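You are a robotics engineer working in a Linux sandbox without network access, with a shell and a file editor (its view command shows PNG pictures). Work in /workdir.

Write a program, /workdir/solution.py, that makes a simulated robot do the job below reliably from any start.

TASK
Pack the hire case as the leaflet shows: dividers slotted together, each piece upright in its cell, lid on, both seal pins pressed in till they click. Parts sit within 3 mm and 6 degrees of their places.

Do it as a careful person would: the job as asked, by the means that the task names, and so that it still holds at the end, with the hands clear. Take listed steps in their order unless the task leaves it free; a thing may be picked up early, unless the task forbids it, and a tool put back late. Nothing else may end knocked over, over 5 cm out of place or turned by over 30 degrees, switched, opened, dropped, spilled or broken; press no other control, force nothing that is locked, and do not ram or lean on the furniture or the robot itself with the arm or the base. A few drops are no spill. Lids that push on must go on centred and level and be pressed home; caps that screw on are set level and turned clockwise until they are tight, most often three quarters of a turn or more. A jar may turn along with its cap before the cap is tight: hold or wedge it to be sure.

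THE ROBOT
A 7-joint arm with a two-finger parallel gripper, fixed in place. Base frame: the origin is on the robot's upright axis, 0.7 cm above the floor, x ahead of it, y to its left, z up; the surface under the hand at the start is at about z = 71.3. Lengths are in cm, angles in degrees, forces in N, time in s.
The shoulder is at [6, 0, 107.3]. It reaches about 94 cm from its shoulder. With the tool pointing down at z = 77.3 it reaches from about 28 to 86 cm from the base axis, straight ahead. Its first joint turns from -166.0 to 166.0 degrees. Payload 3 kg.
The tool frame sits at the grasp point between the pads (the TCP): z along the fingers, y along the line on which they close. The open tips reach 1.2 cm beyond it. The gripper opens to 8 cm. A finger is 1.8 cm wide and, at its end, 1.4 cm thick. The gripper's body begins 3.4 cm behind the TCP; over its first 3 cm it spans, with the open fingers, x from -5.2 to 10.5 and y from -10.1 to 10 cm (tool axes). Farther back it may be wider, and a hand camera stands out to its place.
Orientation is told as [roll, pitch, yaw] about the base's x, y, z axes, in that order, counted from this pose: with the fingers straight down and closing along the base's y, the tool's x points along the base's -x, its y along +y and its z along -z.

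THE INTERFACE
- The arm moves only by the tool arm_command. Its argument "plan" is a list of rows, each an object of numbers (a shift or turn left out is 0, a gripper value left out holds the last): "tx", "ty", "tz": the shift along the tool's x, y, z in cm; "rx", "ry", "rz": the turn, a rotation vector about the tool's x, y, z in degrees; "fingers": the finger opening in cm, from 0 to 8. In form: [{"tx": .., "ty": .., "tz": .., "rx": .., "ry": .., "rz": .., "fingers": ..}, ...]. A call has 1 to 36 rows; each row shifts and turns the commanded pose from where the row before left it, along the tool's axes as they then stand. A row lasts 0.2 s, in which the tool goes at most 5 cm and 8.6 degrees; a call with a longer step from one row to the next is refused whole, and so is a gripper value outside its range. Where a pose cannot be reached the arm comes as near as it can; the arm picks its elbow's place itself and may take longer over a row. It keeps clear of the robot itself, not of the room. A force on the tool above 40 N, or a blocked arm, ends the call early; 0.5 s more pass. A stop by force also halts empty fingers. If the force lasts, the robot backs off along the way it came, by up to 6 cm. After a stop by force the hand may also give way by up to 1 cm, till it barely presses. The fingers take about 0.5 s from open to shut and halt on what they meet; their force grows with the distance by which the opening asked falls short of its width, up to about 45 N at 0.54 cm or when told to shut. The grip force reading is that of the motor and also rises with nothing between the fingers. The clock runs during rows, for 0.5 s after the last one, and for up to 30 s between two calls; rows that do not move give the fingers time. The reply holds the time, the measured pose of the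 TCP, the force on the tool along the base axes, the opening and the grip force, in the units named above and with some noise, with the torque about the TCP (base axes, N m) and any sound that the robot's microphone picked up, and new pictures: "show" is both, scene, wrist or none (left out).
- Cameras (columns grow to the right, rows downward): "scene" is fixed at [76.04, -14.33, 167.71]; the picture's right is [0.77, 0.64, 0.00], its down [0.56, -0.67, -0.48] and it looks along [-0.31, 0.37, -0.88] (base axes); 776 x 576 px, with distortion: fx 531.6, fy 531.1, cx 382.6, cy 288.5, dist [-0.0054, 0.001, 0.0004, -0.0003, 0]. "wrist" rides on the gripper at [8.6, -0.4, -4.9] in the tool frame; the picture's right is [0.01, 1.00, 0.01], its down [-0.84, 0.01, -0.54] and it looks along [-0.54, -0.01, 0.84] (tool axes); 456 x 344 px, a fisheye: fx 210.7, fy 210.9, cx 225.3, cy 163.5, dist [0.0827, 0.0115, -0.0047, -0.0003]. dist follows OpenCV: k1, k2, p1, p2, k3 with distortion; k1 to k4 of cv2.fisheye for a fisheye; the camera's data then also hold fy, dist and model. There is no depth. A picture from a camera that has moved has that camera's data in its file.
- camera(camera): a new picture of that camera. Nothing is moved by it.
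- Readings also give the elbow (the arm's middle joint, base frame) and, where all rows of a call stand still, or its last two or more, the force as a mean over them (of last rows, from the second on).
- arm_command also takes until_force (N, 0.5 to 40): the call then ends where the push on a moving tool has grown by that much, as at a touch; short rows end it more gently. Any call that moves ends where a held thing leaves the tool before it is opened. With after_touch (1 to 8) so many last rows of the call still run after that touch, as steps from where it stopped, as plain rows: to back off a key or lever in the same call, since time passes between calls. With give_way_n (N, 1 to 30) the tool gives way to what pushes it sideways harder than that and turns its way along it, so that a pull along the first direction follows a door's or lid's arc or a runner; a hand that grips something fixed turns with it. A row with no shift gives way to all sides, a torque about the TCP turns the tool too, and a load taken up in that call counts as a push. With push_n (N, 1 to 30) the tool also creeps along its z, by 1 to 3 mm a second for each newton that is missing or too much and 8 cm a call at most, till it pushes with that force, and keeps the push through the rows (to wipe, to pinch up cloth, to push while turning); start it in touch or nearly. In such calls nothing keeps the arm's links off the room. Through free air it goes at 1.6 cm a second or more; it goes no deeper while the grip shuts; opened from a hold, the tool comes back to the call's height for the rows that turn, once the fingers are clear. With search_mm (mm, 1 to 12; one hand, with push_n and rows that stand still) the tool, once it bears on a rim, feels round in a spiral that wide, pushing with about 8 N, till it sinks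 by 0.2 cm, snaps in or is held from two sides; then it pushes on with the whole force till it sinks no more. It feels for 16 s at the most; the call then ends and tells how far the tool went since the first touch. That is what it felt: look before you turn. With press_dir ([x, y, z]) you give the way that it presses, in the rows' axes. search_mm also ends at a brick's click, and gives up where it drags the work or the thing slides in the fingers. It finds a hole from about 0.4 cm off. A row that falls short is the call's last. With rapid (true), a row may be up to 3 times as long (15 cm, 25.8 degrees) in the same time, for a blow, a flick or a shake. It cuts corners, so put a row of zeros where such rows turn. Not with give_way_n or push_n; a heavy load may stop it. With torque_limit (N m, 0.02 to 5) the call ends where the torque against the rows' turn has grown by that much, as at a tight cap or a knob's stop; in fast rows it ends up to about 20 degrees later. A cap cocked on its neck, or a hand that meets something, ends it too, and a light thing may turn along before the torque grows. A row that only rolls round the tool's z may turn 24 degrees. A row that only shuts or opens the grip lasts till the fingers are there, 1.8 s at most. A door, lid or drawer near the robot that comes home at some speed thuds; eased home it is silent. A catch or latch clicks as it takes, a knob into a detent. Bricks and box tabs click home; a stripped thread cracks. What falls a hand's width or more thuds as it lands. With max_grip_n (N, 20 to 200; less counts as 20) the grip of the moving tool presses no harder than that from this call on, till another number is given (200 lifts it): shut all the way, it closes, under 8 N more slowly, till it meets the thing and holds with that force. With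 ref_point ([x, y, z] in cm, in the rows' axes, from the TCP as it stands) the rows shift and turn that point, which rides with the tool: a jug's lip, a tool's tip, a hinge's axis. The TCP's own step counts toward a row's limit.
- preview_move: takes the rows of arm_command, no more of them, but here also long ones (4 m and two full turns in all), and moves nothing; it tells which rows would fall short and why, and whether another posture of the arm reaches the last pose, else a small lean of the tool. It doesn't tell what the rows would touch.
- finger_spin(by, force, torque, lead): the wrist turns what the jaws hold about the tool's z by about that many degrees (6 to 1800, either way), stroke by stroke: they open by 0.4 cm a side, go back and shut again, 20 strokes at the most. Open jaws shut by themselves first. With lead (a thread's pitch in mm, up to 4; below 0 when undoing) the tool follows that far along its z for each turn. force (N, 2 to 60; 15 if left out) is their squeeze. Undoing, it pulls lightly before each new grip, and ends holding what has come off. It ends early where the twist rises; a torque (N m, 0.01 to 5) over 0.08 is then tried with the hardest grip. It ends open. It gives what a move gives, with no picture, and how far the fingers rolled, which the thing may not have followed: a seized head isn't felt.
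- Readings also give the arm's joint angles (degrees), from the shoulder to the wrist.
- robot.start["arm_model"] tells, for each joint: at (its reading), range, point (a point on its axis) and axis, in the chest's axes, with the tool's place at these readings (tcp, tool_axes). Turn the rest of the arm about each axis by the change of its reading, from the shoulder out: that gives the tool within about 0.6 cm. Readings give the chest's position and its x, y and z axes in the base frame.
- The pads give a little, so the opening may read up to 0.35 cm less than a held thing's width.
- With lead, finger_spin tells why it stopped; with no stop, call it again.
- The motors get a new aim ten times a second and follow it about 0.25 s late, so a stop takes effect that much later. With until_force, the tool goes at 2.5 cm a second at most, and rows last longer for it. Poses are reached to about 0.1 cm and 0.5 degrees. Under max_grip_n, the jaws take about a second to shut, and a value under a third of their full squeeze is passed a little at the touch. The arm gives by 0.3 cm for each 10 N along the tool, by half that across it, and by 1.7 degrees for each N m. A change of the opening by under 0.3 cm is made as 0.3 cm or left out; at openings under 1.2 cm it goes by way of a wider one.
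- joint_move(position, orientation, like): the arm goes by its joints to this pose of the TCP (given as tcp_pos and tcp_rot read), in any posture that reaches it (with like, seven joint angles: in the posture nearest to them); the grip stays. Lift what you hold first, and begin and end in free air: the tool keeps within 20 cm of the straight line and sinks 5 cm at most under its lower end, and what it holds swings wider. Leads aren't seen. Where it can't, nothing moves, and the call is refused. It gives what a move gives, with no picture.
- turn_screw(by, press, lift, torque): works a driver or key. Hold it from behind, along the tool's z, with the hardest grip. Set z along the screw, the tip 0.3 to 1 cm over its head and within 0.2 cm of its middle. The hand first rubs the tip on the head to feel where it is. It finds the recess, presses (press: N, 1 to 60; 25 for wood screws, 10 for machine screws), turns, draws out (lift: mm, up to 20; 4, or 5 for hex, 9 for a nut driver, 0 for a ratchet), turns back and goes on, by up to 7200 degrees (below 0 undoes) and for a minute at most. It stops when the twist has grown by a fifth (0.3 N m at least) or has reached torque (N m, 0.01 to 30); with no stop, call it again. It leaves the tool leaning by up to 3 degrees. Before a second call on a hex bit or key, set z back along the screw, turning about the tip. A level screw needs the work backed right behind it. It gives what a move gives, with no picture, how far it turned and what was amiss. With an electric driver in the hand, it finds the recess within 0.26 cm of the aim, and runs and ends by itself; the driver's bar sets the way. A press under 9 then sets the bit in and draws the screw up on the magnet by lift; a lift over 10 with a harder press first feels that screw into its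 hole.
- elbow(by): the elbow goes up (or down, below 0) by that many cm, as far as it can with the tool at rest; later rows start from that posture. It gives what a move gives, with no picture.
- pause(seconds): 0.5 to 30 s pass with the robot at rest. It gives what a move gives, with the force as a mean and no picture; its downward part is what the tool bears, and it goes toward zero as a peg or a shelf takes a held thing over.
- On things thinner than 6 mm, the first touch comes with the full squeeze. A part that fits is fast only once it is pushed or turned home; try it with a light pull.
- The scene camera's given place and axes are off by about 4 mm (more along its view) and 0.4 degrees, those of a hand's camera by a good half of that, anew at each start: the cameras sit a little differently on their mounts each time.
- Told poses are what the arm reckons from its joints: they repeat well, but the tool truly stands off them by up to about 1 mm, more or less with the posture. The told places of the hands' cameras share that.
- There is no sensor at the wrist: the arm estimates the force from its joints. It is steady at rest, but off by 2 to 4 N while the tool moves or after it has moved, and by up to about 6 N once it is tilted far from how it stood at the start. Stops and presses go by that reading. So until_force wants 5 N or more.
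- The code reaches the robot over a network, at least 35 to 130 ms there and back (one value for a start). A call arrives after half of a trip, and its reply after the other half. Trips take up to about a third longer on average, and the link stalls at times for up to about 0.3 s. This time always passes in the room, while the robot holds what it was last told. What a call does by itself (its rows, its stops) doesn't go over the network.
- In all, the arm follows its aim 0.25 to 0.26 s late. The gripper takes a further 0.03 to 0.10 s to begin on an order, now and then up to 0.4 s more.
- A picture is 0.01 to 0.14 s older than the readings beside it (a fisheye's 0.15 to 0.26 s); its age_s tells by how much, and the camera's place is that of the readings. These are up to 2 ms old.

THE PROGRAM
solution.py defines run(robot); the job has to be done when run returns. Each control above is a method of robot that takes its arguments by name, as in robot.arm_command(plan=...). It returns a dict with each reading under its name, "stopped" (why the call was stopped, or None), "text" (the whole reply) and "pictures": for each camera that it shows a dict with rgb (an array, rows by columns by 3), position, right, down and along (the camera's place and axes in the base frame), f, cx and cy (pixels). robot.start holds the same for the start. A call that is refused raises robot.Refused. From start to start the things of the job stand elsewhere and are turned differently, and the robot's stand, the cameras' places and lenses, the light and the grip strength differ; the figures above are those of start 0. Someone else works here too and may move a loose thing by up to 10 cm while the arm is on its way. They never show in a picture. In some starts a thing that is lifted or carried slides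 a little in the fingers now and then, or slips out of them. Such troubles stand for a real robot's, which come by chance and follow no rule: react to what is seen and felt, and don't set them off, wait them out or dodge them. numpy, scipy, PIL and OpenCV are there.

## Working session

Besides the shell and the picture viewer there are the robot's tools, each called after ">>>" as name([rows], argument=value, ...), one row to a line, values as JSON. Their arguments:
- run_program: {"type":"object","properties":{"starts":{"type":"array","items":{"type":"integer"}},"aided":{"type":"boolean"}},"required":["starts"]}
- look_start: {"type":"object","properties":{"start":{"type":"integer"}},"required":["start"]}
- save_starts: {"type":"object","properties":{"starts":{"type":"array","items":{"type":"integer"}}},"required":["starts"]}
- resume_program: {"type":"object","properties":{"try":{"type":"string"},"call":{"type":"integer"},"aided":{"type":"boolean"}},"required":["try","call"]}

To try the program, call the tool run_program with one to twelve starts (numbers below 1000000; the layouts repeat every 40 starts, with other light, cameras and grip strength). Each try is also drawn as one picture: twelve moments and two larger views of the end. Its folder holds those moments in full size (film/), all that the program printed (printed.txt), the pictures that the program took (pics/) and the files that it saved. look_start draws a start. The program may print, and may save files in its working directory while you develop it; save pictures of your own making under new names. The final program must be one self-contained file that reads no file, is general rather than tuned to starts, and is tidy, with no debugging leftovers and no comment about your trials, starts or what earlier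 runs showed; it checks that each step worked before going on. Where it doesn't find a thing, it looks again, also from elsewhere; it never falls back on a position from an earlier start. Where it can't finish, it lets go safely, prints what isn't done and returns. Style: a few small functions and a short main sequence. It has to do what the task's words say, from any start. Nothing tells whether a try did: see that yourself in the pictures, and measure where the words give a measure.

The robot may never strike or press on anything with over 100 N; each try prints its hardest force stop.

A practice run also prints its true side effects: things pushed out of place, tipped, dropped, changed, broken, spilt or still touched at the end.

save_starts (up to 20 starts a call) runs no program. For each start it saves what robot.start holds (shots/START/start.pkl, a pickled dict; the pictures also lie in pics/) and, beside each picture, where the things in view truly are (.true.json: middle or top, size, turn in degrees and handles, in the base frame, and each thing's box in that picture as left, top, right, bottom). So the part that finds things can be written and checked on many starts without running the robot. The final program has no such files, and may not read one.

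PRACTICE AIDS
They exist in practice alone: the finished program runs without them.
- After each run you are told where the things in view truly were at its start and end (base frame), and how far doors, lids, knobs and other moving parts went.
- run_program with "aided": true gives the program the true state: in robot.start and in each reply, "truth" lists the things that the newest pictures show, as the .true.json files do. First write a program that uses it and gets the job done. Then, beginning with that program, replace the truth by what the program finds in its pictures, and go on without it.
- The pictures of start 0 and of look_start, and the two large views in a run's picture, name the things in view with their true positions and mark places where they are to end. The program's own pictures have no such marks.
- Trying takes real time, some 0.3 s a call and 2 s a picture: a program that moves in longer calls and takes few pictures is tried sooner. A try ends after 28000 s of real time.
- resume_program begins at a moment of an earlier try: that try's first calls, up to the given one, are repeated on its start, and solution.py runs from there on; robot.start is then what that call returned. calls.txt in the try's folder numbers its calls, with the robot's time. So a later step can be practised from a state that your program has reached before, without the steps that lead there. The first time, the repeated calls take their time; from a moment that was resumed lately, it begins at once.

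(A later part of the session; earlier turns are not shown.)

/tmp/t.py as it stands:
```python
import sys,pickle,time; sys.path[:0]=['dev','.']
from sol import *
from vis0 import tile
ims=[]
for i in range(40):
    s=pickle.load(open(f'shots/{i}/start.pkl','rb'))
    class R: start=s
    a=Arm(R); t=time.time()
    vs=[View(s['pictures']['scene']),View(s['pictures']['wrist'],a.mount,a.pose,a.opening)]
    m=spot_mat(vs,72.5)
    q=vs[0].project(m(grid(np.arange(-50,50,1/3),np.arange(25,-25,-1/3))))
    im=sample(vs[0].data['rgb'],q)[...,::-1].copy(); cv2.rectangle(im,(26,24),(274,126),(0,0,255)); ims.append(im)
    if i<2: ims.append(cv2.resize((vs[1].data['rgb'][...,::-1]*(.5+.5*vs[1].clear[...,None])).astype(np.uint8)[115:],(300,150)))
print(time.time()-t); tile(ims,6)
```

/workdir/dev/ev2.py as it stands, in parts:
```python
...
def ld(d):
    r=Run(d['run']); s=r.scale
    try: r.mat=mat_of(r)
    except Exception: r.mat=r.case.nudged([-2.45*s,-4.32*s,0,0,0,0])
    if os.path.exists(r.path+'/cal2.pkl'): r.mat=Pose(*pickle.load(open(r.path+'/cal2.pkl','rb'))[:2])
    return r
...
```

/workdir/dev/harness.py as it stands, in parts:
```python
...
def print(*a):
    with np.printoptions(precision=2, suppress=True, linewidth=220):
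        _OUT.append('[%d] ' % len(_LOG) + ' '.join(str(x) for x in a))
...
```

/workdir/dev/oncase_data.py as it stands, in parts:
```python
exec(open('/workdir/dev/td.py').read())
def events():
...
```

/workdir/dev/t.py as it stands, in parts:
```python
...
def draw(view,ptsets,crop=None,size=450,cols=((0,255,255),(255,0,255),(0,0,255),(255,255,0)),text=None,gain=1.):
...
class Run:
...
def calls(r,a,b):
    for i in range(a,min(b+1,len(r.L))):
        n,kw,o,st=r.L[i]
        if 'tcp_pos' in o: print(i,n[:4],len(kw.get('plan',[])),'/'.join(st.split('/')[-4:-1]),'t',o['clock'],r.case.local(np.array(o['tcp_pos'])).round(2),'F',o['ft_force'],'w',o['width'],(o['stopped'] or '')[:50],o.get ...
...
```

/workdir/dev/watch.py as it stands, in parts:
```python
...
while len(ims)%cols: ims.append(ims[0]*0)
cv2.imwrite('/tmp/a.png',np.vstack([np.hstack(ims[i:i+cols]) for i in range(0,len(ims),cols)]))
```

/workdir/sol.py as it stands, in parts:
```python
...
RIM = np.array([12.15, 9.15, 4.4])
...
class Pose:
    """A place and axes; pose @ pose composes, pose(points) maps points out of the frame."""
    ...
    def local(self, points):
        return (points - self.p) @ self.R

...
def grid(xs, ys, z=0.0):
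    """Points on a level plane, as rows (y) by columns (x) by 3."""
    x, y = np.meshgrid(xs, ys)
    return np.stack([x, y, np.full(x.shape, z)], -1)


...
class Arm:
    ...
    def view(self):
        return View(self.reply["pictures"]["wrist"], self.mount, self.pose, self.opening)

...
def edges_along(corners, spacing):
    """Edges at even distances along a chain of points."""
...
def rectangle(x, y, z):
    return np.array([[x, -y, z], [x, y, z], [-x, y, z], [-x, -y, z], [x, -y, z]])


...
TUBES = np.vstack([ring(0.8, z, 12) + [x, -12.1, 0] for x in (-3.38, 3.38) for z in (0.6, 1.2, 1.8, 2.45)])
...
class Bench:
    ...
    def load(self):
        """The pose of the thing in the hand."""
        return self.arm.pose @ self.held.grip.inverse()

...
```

View /workdir/runs/062_start156/film.png

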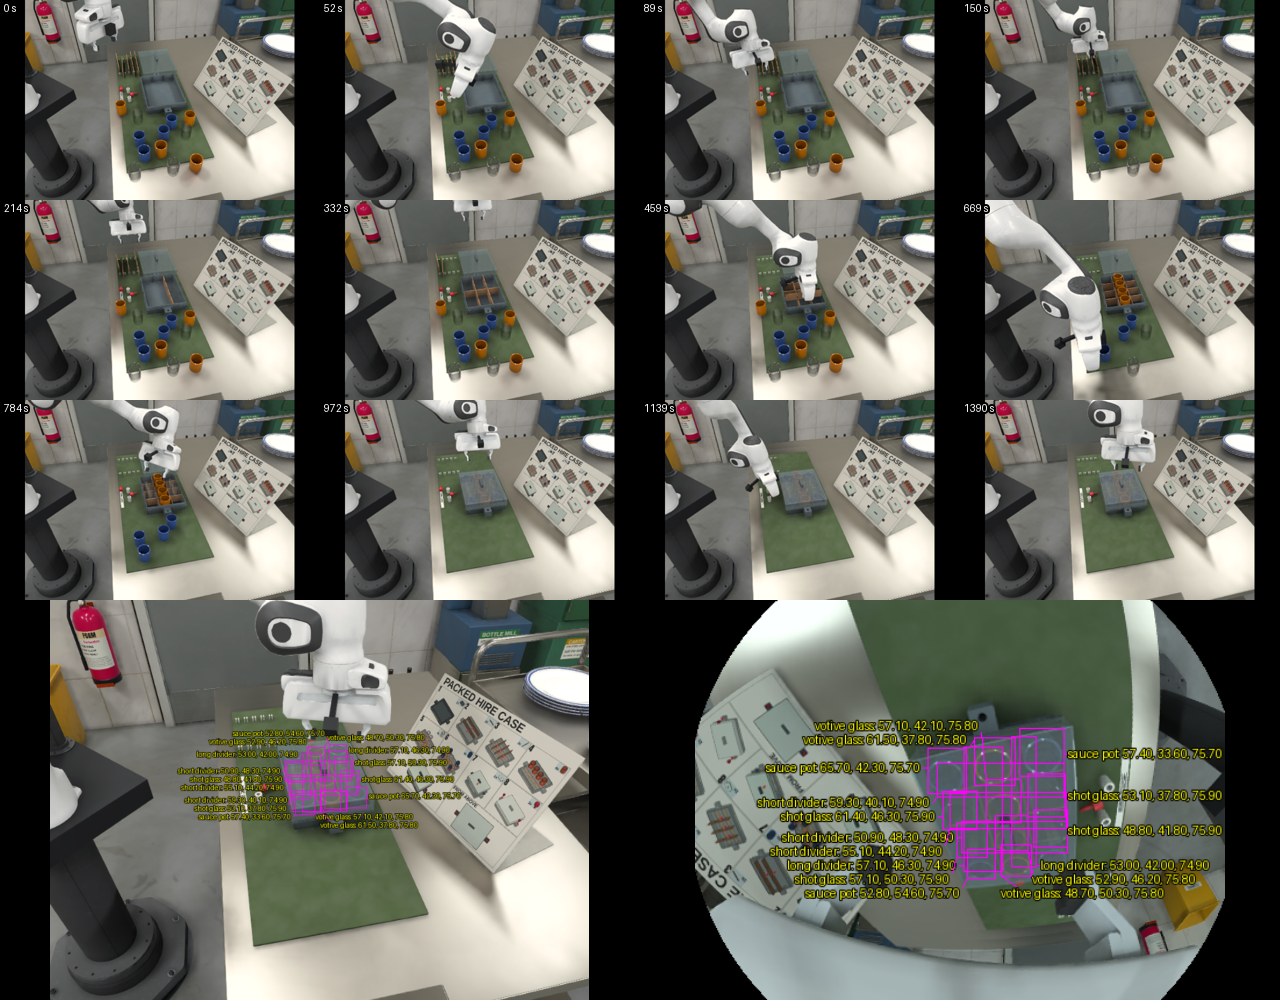

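```bash
cd /workdir && cat > /tmp/f1.py <<'E'
exec(open('/workdir/dev/td.py').read())
r=Run('062_start156'); r.mat=Pose(*pickle.load(open(r.path+'/cal2.pkl','rb'))[:2])
print('scale',r.scale,'mat',r.case.local(r.mat.p),r.mat.yaw-r.case.yaw,'tubes',r.case.local(r.mat(r.scale*np.array([[-3.38,-12.1,0],[3.38,-12.1,0]]))))
for a in (447,457,467,478,489,500,511): calls(r,a,a+1)
ims=[]
for i in (443,444,446,456,466,510):
    v=r.view(i); c=r.case([-3.2,-13.8,1])
    ims.append(draw(v,[r.mat(r.scale*TUBES),r.case(r.scale*edges_along(rectangle(*RIM),.5)[:,0])],crop=c+grid([-7,7],[-7,7]).reshape(-1,3),size=450,text=i))
cv2.imwrite('/tmp/a.png',np.vstack([np.hstack(ims[k:k+3]) for k in (0,3)]))
E
rm -f /tmp/a.png; timeout 300 python3 /tmp/f1.py | cut -c1-200; head -12 runs/062_start156/out.txt | cut -c1-200
```

```text
scale 0.9893305575115501 mat [-2.74  -4.313  0.   ] 0.0818737689807989 tubes [[ -6.067 -16.289   0.   ]
 [  0.621 -16.279   0.   ]]
447 arm_ 13 lower/feel/follow t 1138.9 [ -2.76 -14.72   3.88] F [-0.7, -0.2, 0.5] w 2.78 stopped in row 13: the force on the tool changed b  
448 arm_ 5 let_go/go/follow t 1140.6 [ -2.72 -14.74  15.04] F [-0.7, -0.2, -0.4] w 2.78   
457 arm_ 12 lower/feel/follow t 1178.2 [ -2.75 -14.84   3.91] F [-1.5, 1.2, 0.9] w 2.85 stopped in row 12: the force on the tool changed b  
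458 arm_ 5 let_go/go/follow t 1180.0 [ -2.77 -14.86  14.85] F [-0.3, 0.6, -1.1] w 2.85   
467 arm_ 12 lower/feel/follow t 1218.9 [ -2.79 -14.73   4.05] F [-1.3, 1.6, -0.9] w 3.94   
468 arm_ 7 lower/feel/follow t 1220.3 [ -2.72 -14.77   3.83] F [-1.1, 1.9, -0.8] w 3.94 stopped in row 3: the force on the tool changed by  
478 arm_ 13 lower/feel/follow t 1258.9 [ -2.76 -14.78   3.99] F [0.4, 1.1, 0.2] w 3.94   
479 arm_ 7 lower/feel/follow t 1260.1 [ -2.78 -14.8    3.83] F [0.0, 1.0, -0.5] w 3.94 stopped in row 3: the force on the tool changed by  
489 arm_ 12 lower/feel/follow t 1299.9 [ -2.68 -14.69   3.68] F [-1.1, 1.4, 0.5] w 3.17   
490 arm_ 7 lower/feel/follow t 1302.0 [ -2.66 -14.67   2.12] F [-0.1, 1.2, -0.4] w 3.17 stopped in row 7: the force on the tool changed by  
500 arm_ 13 lower/feel/follow t 1340.7 [ -2.79 -14.85   3.66] F [-0.2, 1.5, -0.1] w 3.23   
501 arm_ 7 lower/feel/follow t 1342.8 [ -2.69 -14.84   2.1 ] F [0.1, 1.7, -1.0] w 3.23 stopped in row 7: the force on the tool changed by  
511 arm_ 12 lower/feel/follow t 1382.0 [ -2.75 -14.66   3.9 ] F [0.1, 0.6, 1.3] w 2.85 stopped in row 12: the force on the tool passed it  
512 arm_ 5 let_go/go/follow t 1383.7 [ -2.8  -14.68  14.96] F [-1.5, 0.0, -2.0] w 2.85   
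[9] case [55.03 44.54 72.6 ] 0.9919078189831658 0.9468196037539103 [ 0.17  0.   -0.1  -0.38 -0.01 -0.3 ]
[19] cups [('vo', 8.3, -20.6, 0, 0.78), ('vo', 34.2, -7.4, 0, 0.75), ('vo', 20.9, 7.8, 0, 0.73), ('vo', 42.3, 3.7, 0, 0.72), ('sa', 26.8, -4.9, 0, 0.84), ('sa', 21.4, -0.3, 0, 0.83), ('sa', 27.7, -14.
[22] pin [ -2.83 -14.15   0.99] -76 90 0.95
[24] pin [ -8.31 -19.6    0.99] -3 90 1.0
[27] floor -0.11476356841930624 [-0.5, -0.4, -0.1]
[28] case [55.04 44.53 72.49] 0.9893305575115501 0.9546247818499127 [ 0.15 -0.02  0.08 -0.32  0.01 -0.16] mat [-2.74 -4.31  0.  ] leaflet [13.56 22.2  -0.49]
[30] lid [-28.4    2.6   -0.21] 0 0.7 0.82
[35] store [-28.4    2.6   -0.21] [(23.4, -30.1, -9.1, 0.0), (23.4, -30.1, -11.7, 0.0), (17.4, -32.6, -20.0, 0.0), (17.4, -30.1, -14.2, 0.0), (17.4, -27.7, -17.5, 0.0)] 5
[38] divider 23.4 grasp [-1.53  0.    3.21] 0.75 relook [-0.02  0.01  0.  ] 0.95
[53]   down [ 0.09  0.01 -0.07] [ 0.    0.   -0.13] 0.29
[57]   track [0.16 0.03 0.  ] -0.08 0.88
[57]   seen [-0.07 -0.04 -0.05] [ 0.   -0.03  0.06] 0.95
```

View /tmp/a.png

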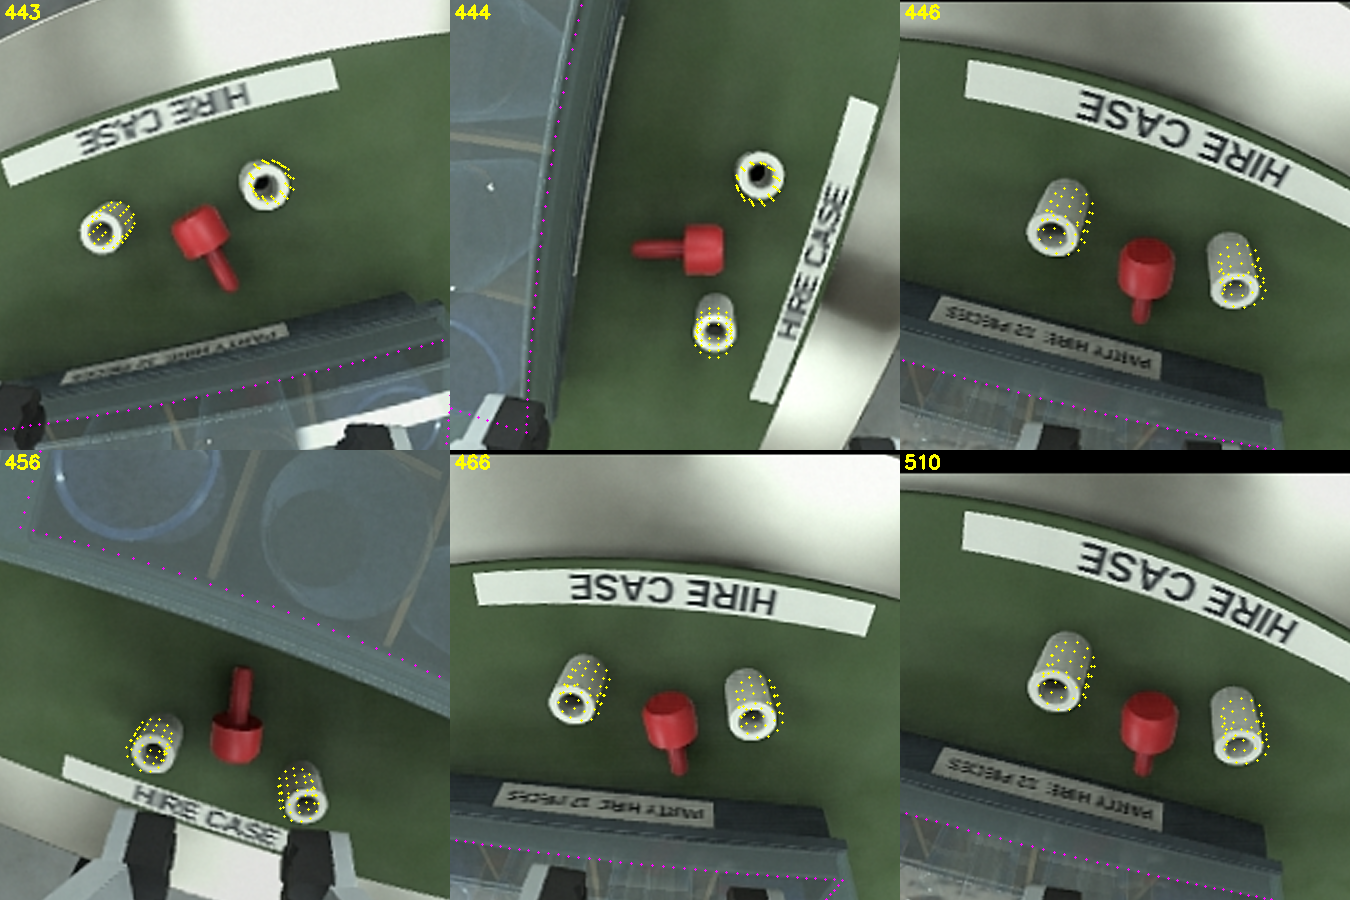

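```bash
cd /workdir; grep -n "def squeeze" -A4 src/a_base.py; grep -n "def close_on" -A14 src/a_base.py; grep -n "def feel" -A16 src/a_base.py; grep -n "^SHANK\|^HEAD\|^RIM\|^LEDGE\|^LUG\|^FLOOR\|^DIVIDER_H\|^LID\b\|^LID =\|^HANDLE" src/*.py; cat > /tmp/f2.py <<'E'
exec(open('/workdir/dev/td.py').read())
r=Run('062_start160'); calls(r,442,449); print(r.L[446][1])
r=Run('062_start153'); calls(r,182,188)
E
timeout 300 python3 /tmp/f2.py | cut -c1-170; awk -F'[][]' '$2>=436 && $2<=450' runs/062_start160/out.txt | cut -c1-170; echo;  awk -F'[][]' '$2>=176 && $2<=200' runs/062_start153/out.txt | cut -c1-170; echo; awk -F'[][]' '$2>=115 && $2<=245' runs/062_start155/out.txt | cut -c1-190
```

```text
300:def squeeze(width):
301-    """The opening to ask for in order to hold a thing of this width."""
302-    return max(0.4 * width - 0.1, 0.03)
303-
304-
358:    def close_on(self, width):
359-        """Comes up to a thing of this width before squeezing it, so that the pads don't strike it."""
360-        near = width + 0.05
361-        squeezes = np.arange(near, max(squeeze(width) + 0.3, near - 1), -0.32)
362-        self.grip(*np.arange(near, self.opening - 0.3, 0.6)[::-1], near, *squeezes, squeeze(width))
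363-
364-    def _check_stop(self):
365-        if self.reply["stopped"] or "out of reach" in self.reply["text"]:
366-            self.aim = self.pose
367-            raise Trouble(self.reply["stopped"]) if self.reply["stopped"] else OutOfReach("a pose is out of reach")
368-
369-    def feel(self, pose, force=7, step=0.5):
370-        """Goes slowly towards the pose. Returns whether it got there without meeting anything."""
371-        return self.follow(straight(self.aim, pose, step), until_force=force)
372-
369:    def feel(self, pose, force=7, step=0.5):
370-        """Goes slowly towards the pose. Returns whether it got there without meeting anything."""
371-        return self.follow(straight(self.aim, pose, step), until_force=force)
372-
373-    def shift(self, by, step=0.7):
374-        self.follow(straight(self.aim, self.aim.shifted(by), step))
375-
376-    def sink(self, depth, force=6, step=0.2):
377-        """Goes down until it meets something, by the depth at most. Returns whether it did."""
378-        return not self.feel(self.aim.shifted(-depth * Z), force, step)
379-
380-    def is_wound_up(self, pose):
381-        """Whether the upper arm is twisted too far to go to the pose; folding the elbow twists it further."""
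382-        return abs(self.reply["joint angles"][2]) > (30 if stretch(pose) < 28 else 80)
383-
384-    def unwind(self, pose):
385-        """Goes to the pose with the elbow over the arm's line again; the hand needs room for that."""
src/a_base.py:30:RIM = np.array([12.15, 9.15, 4.4])
src/a_base.py:31:LEDGE = np.array([12.75, 9.75, 3.2])
src/a_base.py:32:LUG = np.array([15.8, 1.5, 3.2])
src/d_parts.py:7:LID = np.array([12.62, 9.6, 3.75])
src/d_parts.py:8:HANDLE = np.array([2.55, 0.6, 5.95])
src/d_parts.py:10:HEAD_RADIUS, HEAD_HEIGHT, SHANK_RADIUS, SHANK_LENGTH = 1.03, 1.55, 0.39, 2.3
442 arm_ 12 bring_lid/go/follow t 1069.6 [ 0.42 -0.12 15.36] F [-0.4, -1.2, -0.8] w 1.3   
443 arm_ 7 lower/feel/follow t 1071.6 [ 0.46 -0.09 11.92] F [0.5, -0.8, -1.2] w 1.3   
444 arm_ 7 lower/feel/follow t 1073.7 [ 0.41 -0.05  9.95] F [0.2, -1.0, -1.1] w 1.3   
445 arm_ 12 sink/feel/follow t 1076.7 [ 0.42 -0.07  8.27] F [-2.2, -3.0, 5.2] w 1.3   
446 arm_ 4 bring_lid/release/grip t 1077.7 [ 0.43 -0.13  8.12] F [-0.3, -1.0, 0.3] w 1.98 stopped in row 1: the force on the tool passed its  
447 arm_ 3 let_go/go/follow t 1078.9 [ 0.44 -0.12 15.05] F [-0.2, -1.2, -2.9] w 1.98   
448 arm_ 8 look_from/go/follow t 1081.6 [-4.15  0.42 19.68] F [-1.4, -1.8, -0.1] w 7.95   P
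449 arm_ 20 look_from/go/follow t 1086.3 [ 0.85  4.5  19.63] F [-0.6, 0.3, -0.1] w 7.95   P
{'plan': [{'fingers': 1.7000000000000002}, {'fingers': 3.7}, {'fingers': 3.7}, {'fingers': 3.7}]}
182 arm_ 12 lower/feel/follow t 488.2 [22.75  0.04  7.29] F [-1.2, 1.3, 0.9] w 7.06   
183 arm_ 7 lower/feel/follow t 490.2 [22.69  0.02  5.25] F [-1.3, -1.3, 0.3] w 7.06   
184 arm_ 12 close/close_on/grip t 493.5 [22.69  0.02  5.26] F [-1.3, -1.4, 0.4] w 1.66   
185 arm_ 1 close/shift/follow t 494.4 [22.68  0.04  5.16] F [-1.5, -2.2, 1.4] w 1.66   
186 arm_ 4 close/release/grip t 496.0 [22.68  0.06  5.17] F [-1.5, -2.3, 1.5] w 7.06   
187 arm_ 5 release/shift/follow t 497.6 [22.66 -0.02  8.19] F [0.2, -0.5, 0.4] w 7.06   
188 arm_ 3 let_go/go/follow t 498.9 [22.64  0.   14.95] F [-1.2, 0.0, -1.3] w 7.06   
[446]   down [-0.03 -0.05 -0.14] [-0.1   0.23  0.01] 1.3
[447] TROUBLE stopped in row 1: the force on the tool passed its limit at 40 N (the readings are from after the stop); the commanded pose is now the measured one
[450]   lid on [ 0.05  0.09 -0.11] [-0.37 -0.08  0.02] 0.81

[180] cups [('vo', 22.5, 0.3, 0, 0.8), ('vo', 19.4, -17.0, 0, 0.77), ('vo', 9.9, -15.3, 0, 0.75), ('vo', 22.6, 14.6, 0, 0.68), ('sa', 38.5, -5.9, 16, 0.8), ('sa', 42.1, -
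[182] votive glass [22.49  0.28  0.  ] 0 grasp [57. 45.  0. -0.] 2.6 relook [ 0.01 -0.01] 0.97
[185]   missed 1.66 None [-1.3 -1.4  0.4]
[188] TROUBLE the fingers missed
[190]   seen [0.57 0.59] 0.35 0.38
[197] cups [('vo', 26.6, -5.0, 0, 0.8), ('vo', 19.4, -17.0, 0, 0.78), ('vo', 9.8, -15.3, 0, 0.76), ('vo', 22.6, 14.6, 0, 0.67), ('sa', 38.4, -5.9, 16, 0.8), ('sa', 42.0, 
[200] pin [ -5.54 -25.02   0.36] -171 90 0.91

[118]   track [-0.01 -0.14  0.  ] -0.11 0.99
[118]   seen [ 0.01 -0.07 -0.03] [ 0.   -0.13  0.16] 1.0
[120] lid [-29.71   2.79  -0.19] 0 0.8 0.91
[125] store [-29.71   2.79  -0.19] [(17.4, -33.1, -20.7, 0.0), (17.4, -29.4, -18.4, 0.0)] 2
[128] divider 17.4 grasp [-6.7   0.    3.36] 1.6 relook [ 0.02 -0.03  0.  ] 1.0
[136] TROUBLE a part is caught
[139]   seen [ 0.04 -0.17  1.07] [-0.01  0.99 -0.2 ] 0.12
[146] cups [('vo', 0.6, 13.7, 12, 0.78), ('vo', 35.4, 11.3, 0, 0.76), ('vo', 24.1, -3.8, 0, 0.75), ('vo', 26.3, 8.4, 0, 0.73), ('sa', 24.7, -17.3, 0, 0.84), ('sa', 33.7, -18.0, 0, 0.78), ('s
[149] pin [-14.32 -18.16   1.03] -19 90 0.98
[152] pin [23.64 -1.84  1.59] -38 180 0.4
[154] pin [24.91 -3.62  1.03] 17 90 0.28
[156] pin [ 19.56 -10.77   1.03] 7 90 0.97
[158] lid [-29.68   2.82  -0.18] 0 0.7 0.91
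[163] store [-29.68   2.82  -0.18] [(17.4, -33.1, -20.6, 0.0), (17.4, -29.3, -18.3, 0.0)] 2
[166] divider 17.4 grasp [-4.6   0.    3.36] 1.0 relook [ 0.03 -0.07  0.  ] 1.0
[181]   down [-0.   -0.03 -0.  ] [-0.1   0.   -0.05] 0.31
[185]   seen [0.01 0.03 0.01] [ 0.   -0.12  0.02] 1.0
[187] lid [-29.65   2.86  -0.19] 0 0.8 0.91
[192] store [-29.65   2.86  -0.19] [(17.4, -33.1, -20.6, 0.0)] 1
[195] divider 17.4 grasp [0.   0.   3.36] 1.6 relook [ 0.01 -0.05  0.  ] 1.0
[203] TROUBLE a part is caught
[206]   seen [-0.03 -0.14  1.02] [ 0.01 -1.26 -0.21] 0.15
[213] cups [('vo', 24.1, -3.8, 0, 0.78), ('vo', 0.6, 13.8, 12, 0.76), ('vo', 26.2, 8.5, 0, 0.73), ('vo', 35.4, 11.3, 0, 0.73), ('sa', 24.7, -17.3, 0, 0.85), ('sa', 33.7, -18.0, 0, 0.8), ('sa
[216] pin [-14.32 -18.07   1.03] -19 90 0.99
[219] pin [23.63 -2.03  1.59] -39 180 0.38
[221] pin [ 19.55 -10.75   1.03] 7 90 0.98
[223] lid [-29.68   2.92  -0.19] 0 0.8 0.91
[228] store [-29.68   2.92  -0.19] [(17.4, -33.1, -20.5, 0.0)] 1
[231] divider 17.4 grasp [1.   0.   3.36] 1.6 relook [ 0.   -0.06  0.  ] 1.0
[239] TROUBLE a part is caught
[242]   seen [-0.11 -0.05  1.09] [-0.   -4.94  0.06] 0.15
```

```bash
cd /workdir && cat src/g_dividers.py
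```

```text
# ---------------------------------------------------------------- step 2: the dividers

DIVIDER_PLACES = [(LONG, 0, 3, 0), (LONG, 0, -3, 0), (SHORT, 0, 0, 90), (SHORT, -6, 0, 90), (SHORT, 6, 0, 90)]
PINCH_FROM_END, SCOOP_FROM_END = 2.25, 0.9
PARKING = np.array([0, -5.5, LID[2]])       # where a divider is stood on the lid


def across(pose, divider):
    return abs(pose.local(divider.pose.p)[1])


def survey_lid(bench):
    """Finds the lid. Returns views of it and the dividers that stand on it."""
    scale = bench.scale
    locate_lid(bench)
    views = [bench.look_along(bench.lid @ Pose(y * Y), 26, period=180) for y in (7, -7)]
    for view in views:
        view.blot(view.clear, bench.lid(scale * handle_solid()))
    top = bench.lid @ Pose(scale * LID[2] * Z)
    return views, list(find_dividers(views, top, (-15, 15), (-10, 10), scale, (0,)))


def survey_store(bench):
    """Finds the lid and the loose dividers. One that is hidden by a fallen one is kept while its board shows."""
    scale, store = bench.scale, bench.store
    lid_views, fresh = survey_lid(bench)
    views = [bench.look_along(store.nudged([0, y, 0, 0, 0, 90]), 23) for y in (3, -5, -12)]
    kept = [d for d in bench.dividers if not d.fallen and shows_board(views, d, scale)]
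    fresh += find_dividers(views, store, (-26, 20), (-17, 17), scale, (0, CLIP_HEIGHT))
    bench.dividers = fresh + [old for old in kept if all(across(old.pose, new) > 1.3 for new in fresh)]
    for _ in range(3):
        spot = spot_fallen(lid_views + views, store, bench.dividers, scale)
        if not spot:
            break
        close = [bench.look_along(spot.nudged([x, 0, 0, 0, 0, yaw]), distance, slant)
                 for x, yaw, distance, slant in ((0, 90, 19, 4), (-6, 0, 21, 35), (6, 180, 21, 35))]
        others = [d for d in bench.dividers
                  if d.fallen or across(spot, d) > 2.5 or any(across(d.pose, old) < 0.4 for old in kept)]
        fallen = fit_fallen(lid_views + views + close, spot, others, scale)
        print("  fallen", fallen.length, bench.case.local(fallen.pose.p), round(lean(fallen.pose)), shows_board(close, fallen, scale))  #D
        if not shows_board(close, replace(fallen, length=0.8 * fallen.length), scale):
            break
        bench.dividers = others + [fallen]
    if not any(divider.fallen for divider in bench.dividers):
        bench.dividers = fresh
    print("store", bench.case.local(bench.lid.p), [(d.length, *bench.case.local(d.pose.p).round(1).tolist()) for d in bench.dividers], len(fresh))  #D


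def shove_cost(bench, frame, x, limit):
    """What it takes to push a divider so far that it can be grasped at x; best away from the case."""
    beyond = abs(x) - limit
    return (beyond > 0.01) * (DETOUR + beyond / 2 + 2 * (x * frame.R[:, 0] @ bench.mat.R[:, 0] > 0))


def pinches(bench, divider):
    """Grasps of the top edge: best near the middle, worst where the fingers can't follow it into the case."""
    scale, end = bench.scale, bench.scale * divider.length / 2
    for x in np.r_[0, np.arange(end - PINCH_FROM_END + 4.2, 0.5, -0.3)]:
        inside = min(x, end - PINCH_FROM_END)
        at_slot = abs(wrap(inside - end, scale * CELL) - scale * WALL) < 1.5
        hindered = at_slot and divider.length == SHORT
        height = scale * DIVIDER_HEIGHT + TIP - (1.2 if hindered else 1.8)
        for side, yaw, slack in product((1, -1), (0, 180), (1.3, 0.7, 0.45)):
            cost = inside / 8 + 2 * hindered + at_slot + 0.3 / slack
            cost += 2 * shove_cost(bench, divider.pose, side * x, inside)
            yield Grasp(divider.pose, Pose(np.array([side * x, 0, height]), hand(yaw, 3)), WALL, slack, cost, divider)


def scoops(bench, divider):
    """Grasps from above that take in both long edges of a fallen divider, in a level frame on its lower one."""
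    height, limit = bench.scale * DIVIDER_HEIGHT, bench.scale * divider.length / 2 - SCOOP_FROM_END
    up = bench.lid.R[:, 2] if lid_gap(bench, divider) < -3 else Z
    pose = divider.pose.nudged([0, 0, height, 180, 0, 0]) if up @ divider.pose.R[:, 2] < 0 else divider.pose
    pose = pose.nudged([0, 0, 0, 0, 0, 180 * (up @ pose.R[:, 1] > 0)])
    rise, span = height * up @ pose.R[:, 2], -height * up @ pose.R[:, 1]
    frame = pose.nudged([0, 0, 0, heading([rise, span]), 0, 0])
    others = frame.local(bench.obstacles(but=divider))
    taken_in = others[(np.abs(others[:, 1] - span / 2) < span / 2 + 0.7) & (others[:, 2] > 0.4), 0]
    for x, side, yaw, slack in product(np.arange(limit + 12, 0, -0.3), (1, -1), (0, 180), (1.4, 0.7)):
        low, high = (frame.local(bench.ground(frame([side * x, y, 0]), 1.1))[2] for y in (-1.3, span + 1.3))
        grip = Pose(np.array([side * x, span / 2, max(low, 0) + TIP + 0.3]), hand(yaw))
        cost = 8 + min(x, limit) / 5 + 0.5 / slack + shove_cost(bench, frame, side * x, limit)
        if np.all(np.abs(taken_in - side * x) > FINGER_WIDTH / 2 + 0.3) and high - max(low, 0) < 0.2:
            yield Grasp(frame, grip, span + WALL * rise / height, slack, cost, divider)


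def shove_divider(bench, grasp, distance):
    """Pushes a divider along its length towards a grasp, so that its end stands out from its neighbours."""
    arm, divider, scale = bench.arm, grasp.thing, bench.scale
    pose = divider.pose.nudged([0, 0, 0, 0, 0, 180 * (divider.pose.local(grasp.pose.p)[0] < 0)])
    x, way, pushes = distance - scale * divider.length / 2 - FINGER_THICKNESS, towards(pose.yaw), []
    for share, y, yaw in product(np.arange(0.2, 1, 0.15), (0, 0.5, -0.5), (90, 270)):
        spot = pose([x, 0, share * DIVIDER_HEIGHT])
        grip = Pose(y * Y + max(0.6, bench.ground(spot)[2] - spot[2] + TIP + 0.3) * Z, hand(yaw))
        pushes.append(Grasp(Pose(spot, turn(pose.yaw * Z)), grip, 0, 0, abs(share - 0.5 - pose.R[2, 2] / 4) + abs(y)))
    cloud, stroke = bench.obstacles(but=divider), (distance + 1.4) * way
    pushes = [push for push in pushes if all(gaps(push.pose.shifted(-share * stroke), 0, cloud, 0).min() > -0.2
                                             for share in (1, 0.75, 0.5, 0.25))]
    push = bench.choose(pushes, 0.3, -0.2, but=divider)
    start = push.pose.shifted(-stroke)
    bench.go(bench.above(start, 10), fingers=0)
    if bench.lower(start):
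        bench.dividers.remove(divider)
        bench.skim(push.grip.p[2] - 0.6)
        arm.feel(arm.aim.shifted(stroke), 8, 0.3)
        print("  shoved", round(distance, 1), pose.local(arm.pose.p) - x * X, arm.reply["ft_force"])  #D
        arm.shift(-0.8 * way, 0.3)
    arm.shift(5 * Z)


def lid_gap(bench, divider):
    """How far a divider is from the lid's sides; well below zero where it is on the lid."""
    points = bench.lid.local(divider.pose(face_points(divider.length, bench.scale)))
    return outside(*points.T[:2], bench.scale * LID).min()


def lid_moves(bench, dividers):
    """Grasps of the lid, where it leaves no room for a finger beside one of the dividers and can still go back."""
    if any(-1 < lid_gap(bench, divider) < 2.2 for divider in dividers) and bench.mat.local(bench.lid.p)[1] < 11:
        yield from (replace(grasp, cost=grasp.cost + 1.5 * DETOUR) for grasp in lid_grasps(bench.lid, bench.scale))


def slide_lid(bench, grasp):
    """Slides the lid a finger's width away from the dividers."""
    bench.go(bench.above(grasp.pose, 11), fingers=grasp.opening)
    bench.take(grasp)
    bench.arm.feel(within_reach(bench.arm.aim.shifted(FINGER_WIDTH * bench.mat.R[:, 1] + 0.15 * Z)), 8, 0.3)
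    bench.release(grasp.slack)


def rest_on_lid(bench, place):
    """Gives the divider in the hand a place on the lid, with either end of the lid as the x axis."""
    frames = [bench.lid.nudged([0, 0, 0, 0, 0, yaw]) @ place for yaw in (0, 180)]
    bench.held = bench.choose([replace(bench.held, frame=frame, slack=1.4) for frame in frames], 0.1, -1)


def tip_off_handle(bench, side):
    """Nudges the lower edge of a divider off the lid's handle, and pushes that edge in until the divider stands."""
    arm, scale = bench.arm, bench.scale
    astride = min((bench.lid @ Pose((scale * LID[2] + TIP + 0.5) * Z, hand(yaw)) for yaw in (0, 180)), key=strain)
    opening, nudge = scale * DIVIDER_HEIGHT + 0.2, 1.15
    bench.go(astride.shifted(5 * Z), fingers=6.5)
    bench.reach(astride)
    arm.sink(1.0)
    arm.shift(0.75 * Z)
    arm.grip(*np.linspace(6, opening, 5))
    arm.shift(nudge * side, 0.15)
    arm.shift((scale * HANDLE[1] + WALL + 0.1 - opening / 2 - nudge) * side + 0.6 * Z, 0.1)
    arm.shift(0.8 * side, 0.1)
    arm.shift(5 * Z)


def scoop(bench, grasp):
    """Closes the fingers towards the lower edge of a fallen divider, which rights it if it is steep."""
    arm, way = bench.arm, -grasp.frame.R[:, 1]
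    bench.go(bench.above(grasp.pose, 12), fingers=grasp.opening)
    bench.reach(grasp.pose)
    bench.skim(0.8 * (grasp.width - 2.7))
    at_rest = arm.force
    for opening in np.r_[np.arange(grasp.width, 0.8, -0.5), 0.5]:
        arm.grip(opening)
        print("    scoop", opening, arm.opening, arm.force - at_rest)  #D
        if norm(arm.force - at_rest) > 7:
            arm.grip(opening + 0.6, opening + 1.2)
            raise Trouble("a divider is caught")
        if arm.opening > opening + 0.2:
            break
        arm.shift(0.25 * way * (opening > 0.8))


def raise_divider(bench, grasp):
    """Takes a fallen divider to the lid: upright, or by its edges to lean it against the handle."""
    arm, divider, scale = bench.arm, grasp.thing, bench.scale
    scoop(bench, grasp)
    by_edges, up = arm.opening > 1, divider.pose.R[:, 2] @ grasp.frame.R
    width = arm.opening + 0.3 if by_edges else WALL
    frame = Pose(divider.pose(scale * DIVIDER_HEIGHT / 2 * Z), grasp.frame.R) if by_edges else grasp.frame
    bench.close(replace(grasp, frame=frame, grip=Pose(frame.local(arm.pose.p) * [1, 0, 1], grasp.grip.R), width=width))
    bench.dividers.remove(divider)
    if by_edges:
        rest_on_lid(bench, Pose(scale * (HANDLE[2] + WALL) * Z))
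    else:
        rest_on_lid(bench, Pose(scale * PARKING, turn(-25 * (up[2] < 0) * X)))       # upside down, it is to fall flat
    bench.lift()
    side = -np.sign(up[1]) * bench.held.frame.R[:, 1]
    bench.let_go()
    if by_edges:
        tip_off_handle(bench, side)


def pinch_divider(bench, grasp):
    """Picks up a standing divider after a close look."""
    divider = grasp.thing
    targets = [grasp.frame([0, 0, DIVIDER_HEIGHT]) - aside * facing_away(grasp.frame).R[:, 1] for aside in (7, 2)]
    views = [bench.look_at(target, 19, polar(grasp.pose)[3], 0) for target in targets]
    fit = refine(views, grasp.frame, divider_model(divider.length, bench.scale), (0.15, 0.2, 0, 0, 0, 1), (3, 2))
    print("divider", divider.length, "grasp", grasp.grip.p, grasp.opening, "relook", grasp.frame.local(fit.pose.p), round(fit.support, 2))  #D
    divider.pose = fit.pose
    if fit.support < 0.55 or norm(fit.pose.p - grasp.frame.p) > 0.3:
        raise Trouble("the divider has moved")
    grasp.frame = fit.pose
    bench.go(grasp.pose.shifted(5.5 * Z), fingers=grasp.opening)
    bench.take(grasp)
    bench.dividers.remove(divider)
    with suppress(NoRoom):
        rest_on_lid(bench, Pose(bench.scale * PARKING))
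    bench.lift()


def take_divider(bench, length):
    """Gets a divider of this length into the hand, first making room or righting one where that is needed."""
    if not bench.cups:
        survey_table(bench)
    for _ in range(10):
        survey_store(bench)
        dividers = [divider for divider in bench.dividers if divider.length == length or divider.fallen]
        if not dividers:
            raise Trouble("no such divider is to be seen")
        grasps = [(scoops if divider.fallen else pinches)(bench, divider) for divider in dividers]
        grasp = bench.choose(chain(lid_moves(bench, dividers), *grasps), 0.6)
        if not (divider := grasp.thing):
            slide_lid(bench, grasp)
            continue
        limit = bench.scale * divider.length / 2 - (SCOOP_FROM_END if divider.fallen else PINCH_FROM_END)
        beyond = abs(grasp.grip.p[0]) - limit
        if divider.fallen or beyond > 0.01: print("  plan", divider.fallen, grasp.grip.p, round(grasp.width, 2), grasp.slack, round(beyond, 1))  #D
        if beyond > 0.01:
            shove_divider(bench, grasp, min(beyond + 1.2, 4.2))
        elif divider.fallen:
            raise_divider(bench, grasp)
        else:
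            return pinch_divider(bench, grasp)
    raise Trouble("no divider can be made to stand ready")


def way_in(place, length, scale, play):
    """A divider's poses on its way past the rim: one corner dips in, moves up to the wall, and the other follows."""
    corner, rim = scale * length / 2, scale * (RIM[2] - FLOOR)
    steps = ((-play, 0.8, 6), (-play, -0.9, 6), (play - 0.2, -0.9, 4.5), (play - 0.07, -1.2, 0), (play - 0.25, -1.5, 0))
    return [place.nudged([corner + x, 0, rim + z, 0, tilt, 0]) @ Pose(-corner * X) for x, z, tilt in steps]


def insert_divider(bench, length, x, y, yaw, play):
    """Lowers the divider in the hand into the case. Returns whether it came to rest with its slots engaged."""
    arm, grip = bench.arm, bench.held.grip
    yaw = min((yaw, yaw + 180), key=lambda angle: strain(bench.at(x, y, FLOOR, angle) @ grip))
    bench.track_case([bench.look_from(Pose(bench.case([0, 0, 17]), bench.at(x, y, 0, yaw).R @ grip.R))])
    place = bench.at(x, y, FLOOR, yaw)
    first, *others = [pose @ grip for pose in way_in(place, length, bench.scale, play)]
    bench.go(first.shifted(3 * Z))
    bench.lower(first)
    lag = (arm.aim.p - first.p) @ place.R[:, 1] * place.R[:, 1]
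    for pose in others:
        arm.feel(pose.shifted(lag), 6, 0.25)
        if arm.reply["stopped"]: print("  caught", place.local(bench.load().p))  #D
    for along in (0.1, -0.2, 0.3, -0.4, 0.2):
        arm.sink(RIM[2])
        print("  down", place.local(bench.load().p), turn_vector(place.R.T @ bench.load().R), arm.opening)  #D
        if place.local(bench.load().p)[2] < 1.5:
            return True
        arm.shift(0.5 * Z + along * place.R[:, 0], 0.25)
    return False


def stow_divider(bench, *place):
    for play in (0.3, 0.45, 0.6):
        if play > 0.3:
            bench.regrip()
        if insert_divider(bench, *place, play):
            return bench.release()
    raise Trouble("the divider doesn't go in")


def bring_divider(bench, length, x, y, yaw):
    take_divider(bench, length)
    stow_divider(bench, length, x, y, yaw)


def pull_divider(bench, views, divider):
    """Takes a jammed divider out of the case. It may be anywhere along its own line."""
    guesses = [divider.pose @ Pose(x * X) for x in np.arange(-4, 4.1, 0.4)]
    divider.pose = best_fit(views, guesses, divider_model(divider.length, bench.scale), (0.3, 0.1), (5, 3, 2)).pose
    bench.dividers.append(divider)
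    pinch_divider(bench, bench.choose([grasp for grasp in pinches(bench, divider) if grasp.cost < DETOUR], 0.6))


def divider_is_in(bench, length, x, y, yaw):
    """Looks at a divider's place. One that stands proud is pressed down or, where that won't do, put in afresh."""
    model, pressed = divider_model(length, bench.scale), 0
    for _ in range(6):
        top = bench.at(x, y, FLOOR + DIVIDER_HEIGHT, yaw)
        views = [bench.look_along(top.nudged([0, 0, 0, 0, 0, 90]), 19, slant, 180) for slant in (3, 32)]
        bench.track_case(views)
        place = bench.at(x, y, FLOOR, yaw)
        guesses = [place.nudged([0, 0, z, 0, side * heading([length / 2, z]), 0])
                   for z, side in product((0, 0.5, 1, 1.7), (0, 1, -1))]
        fit = best_fit(views, guesses[2:], model, (0.2, 0.2, 0.5, 0, 3, 1), (5, 3, 2))
        print("  seen", place.local(fit.pose.p), turn_vector(place.R.T @ fit.pose.R), round(fit.support, 2))  #D
        if fit.support < 0.6:
            return False
        proud, along = max((place.local(fit.pose(along * X))[2], along) for along in (CELL, -CELL))
        if proud < 0.2:
            return True
        if proud < 2.2 and pressed < 2:
            bench.press(top.nudged([along * (lean(fit.pose) > 1.5), 0, 0, 0, 0, 0]), proud, 15)
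            pressed += 1
        else:
            pull_divider(bench, views, Divider(length, fit.pose))
            stow_divider(bench, length, x, y, yaw)
            pressed = 0
    raise Trouble("the divider doesn't go home")


def pack_dividers(bench):
    for place in DIVIDER_PLACES:
        persist(bench, bring_divider, divider_is_in, *place)
```

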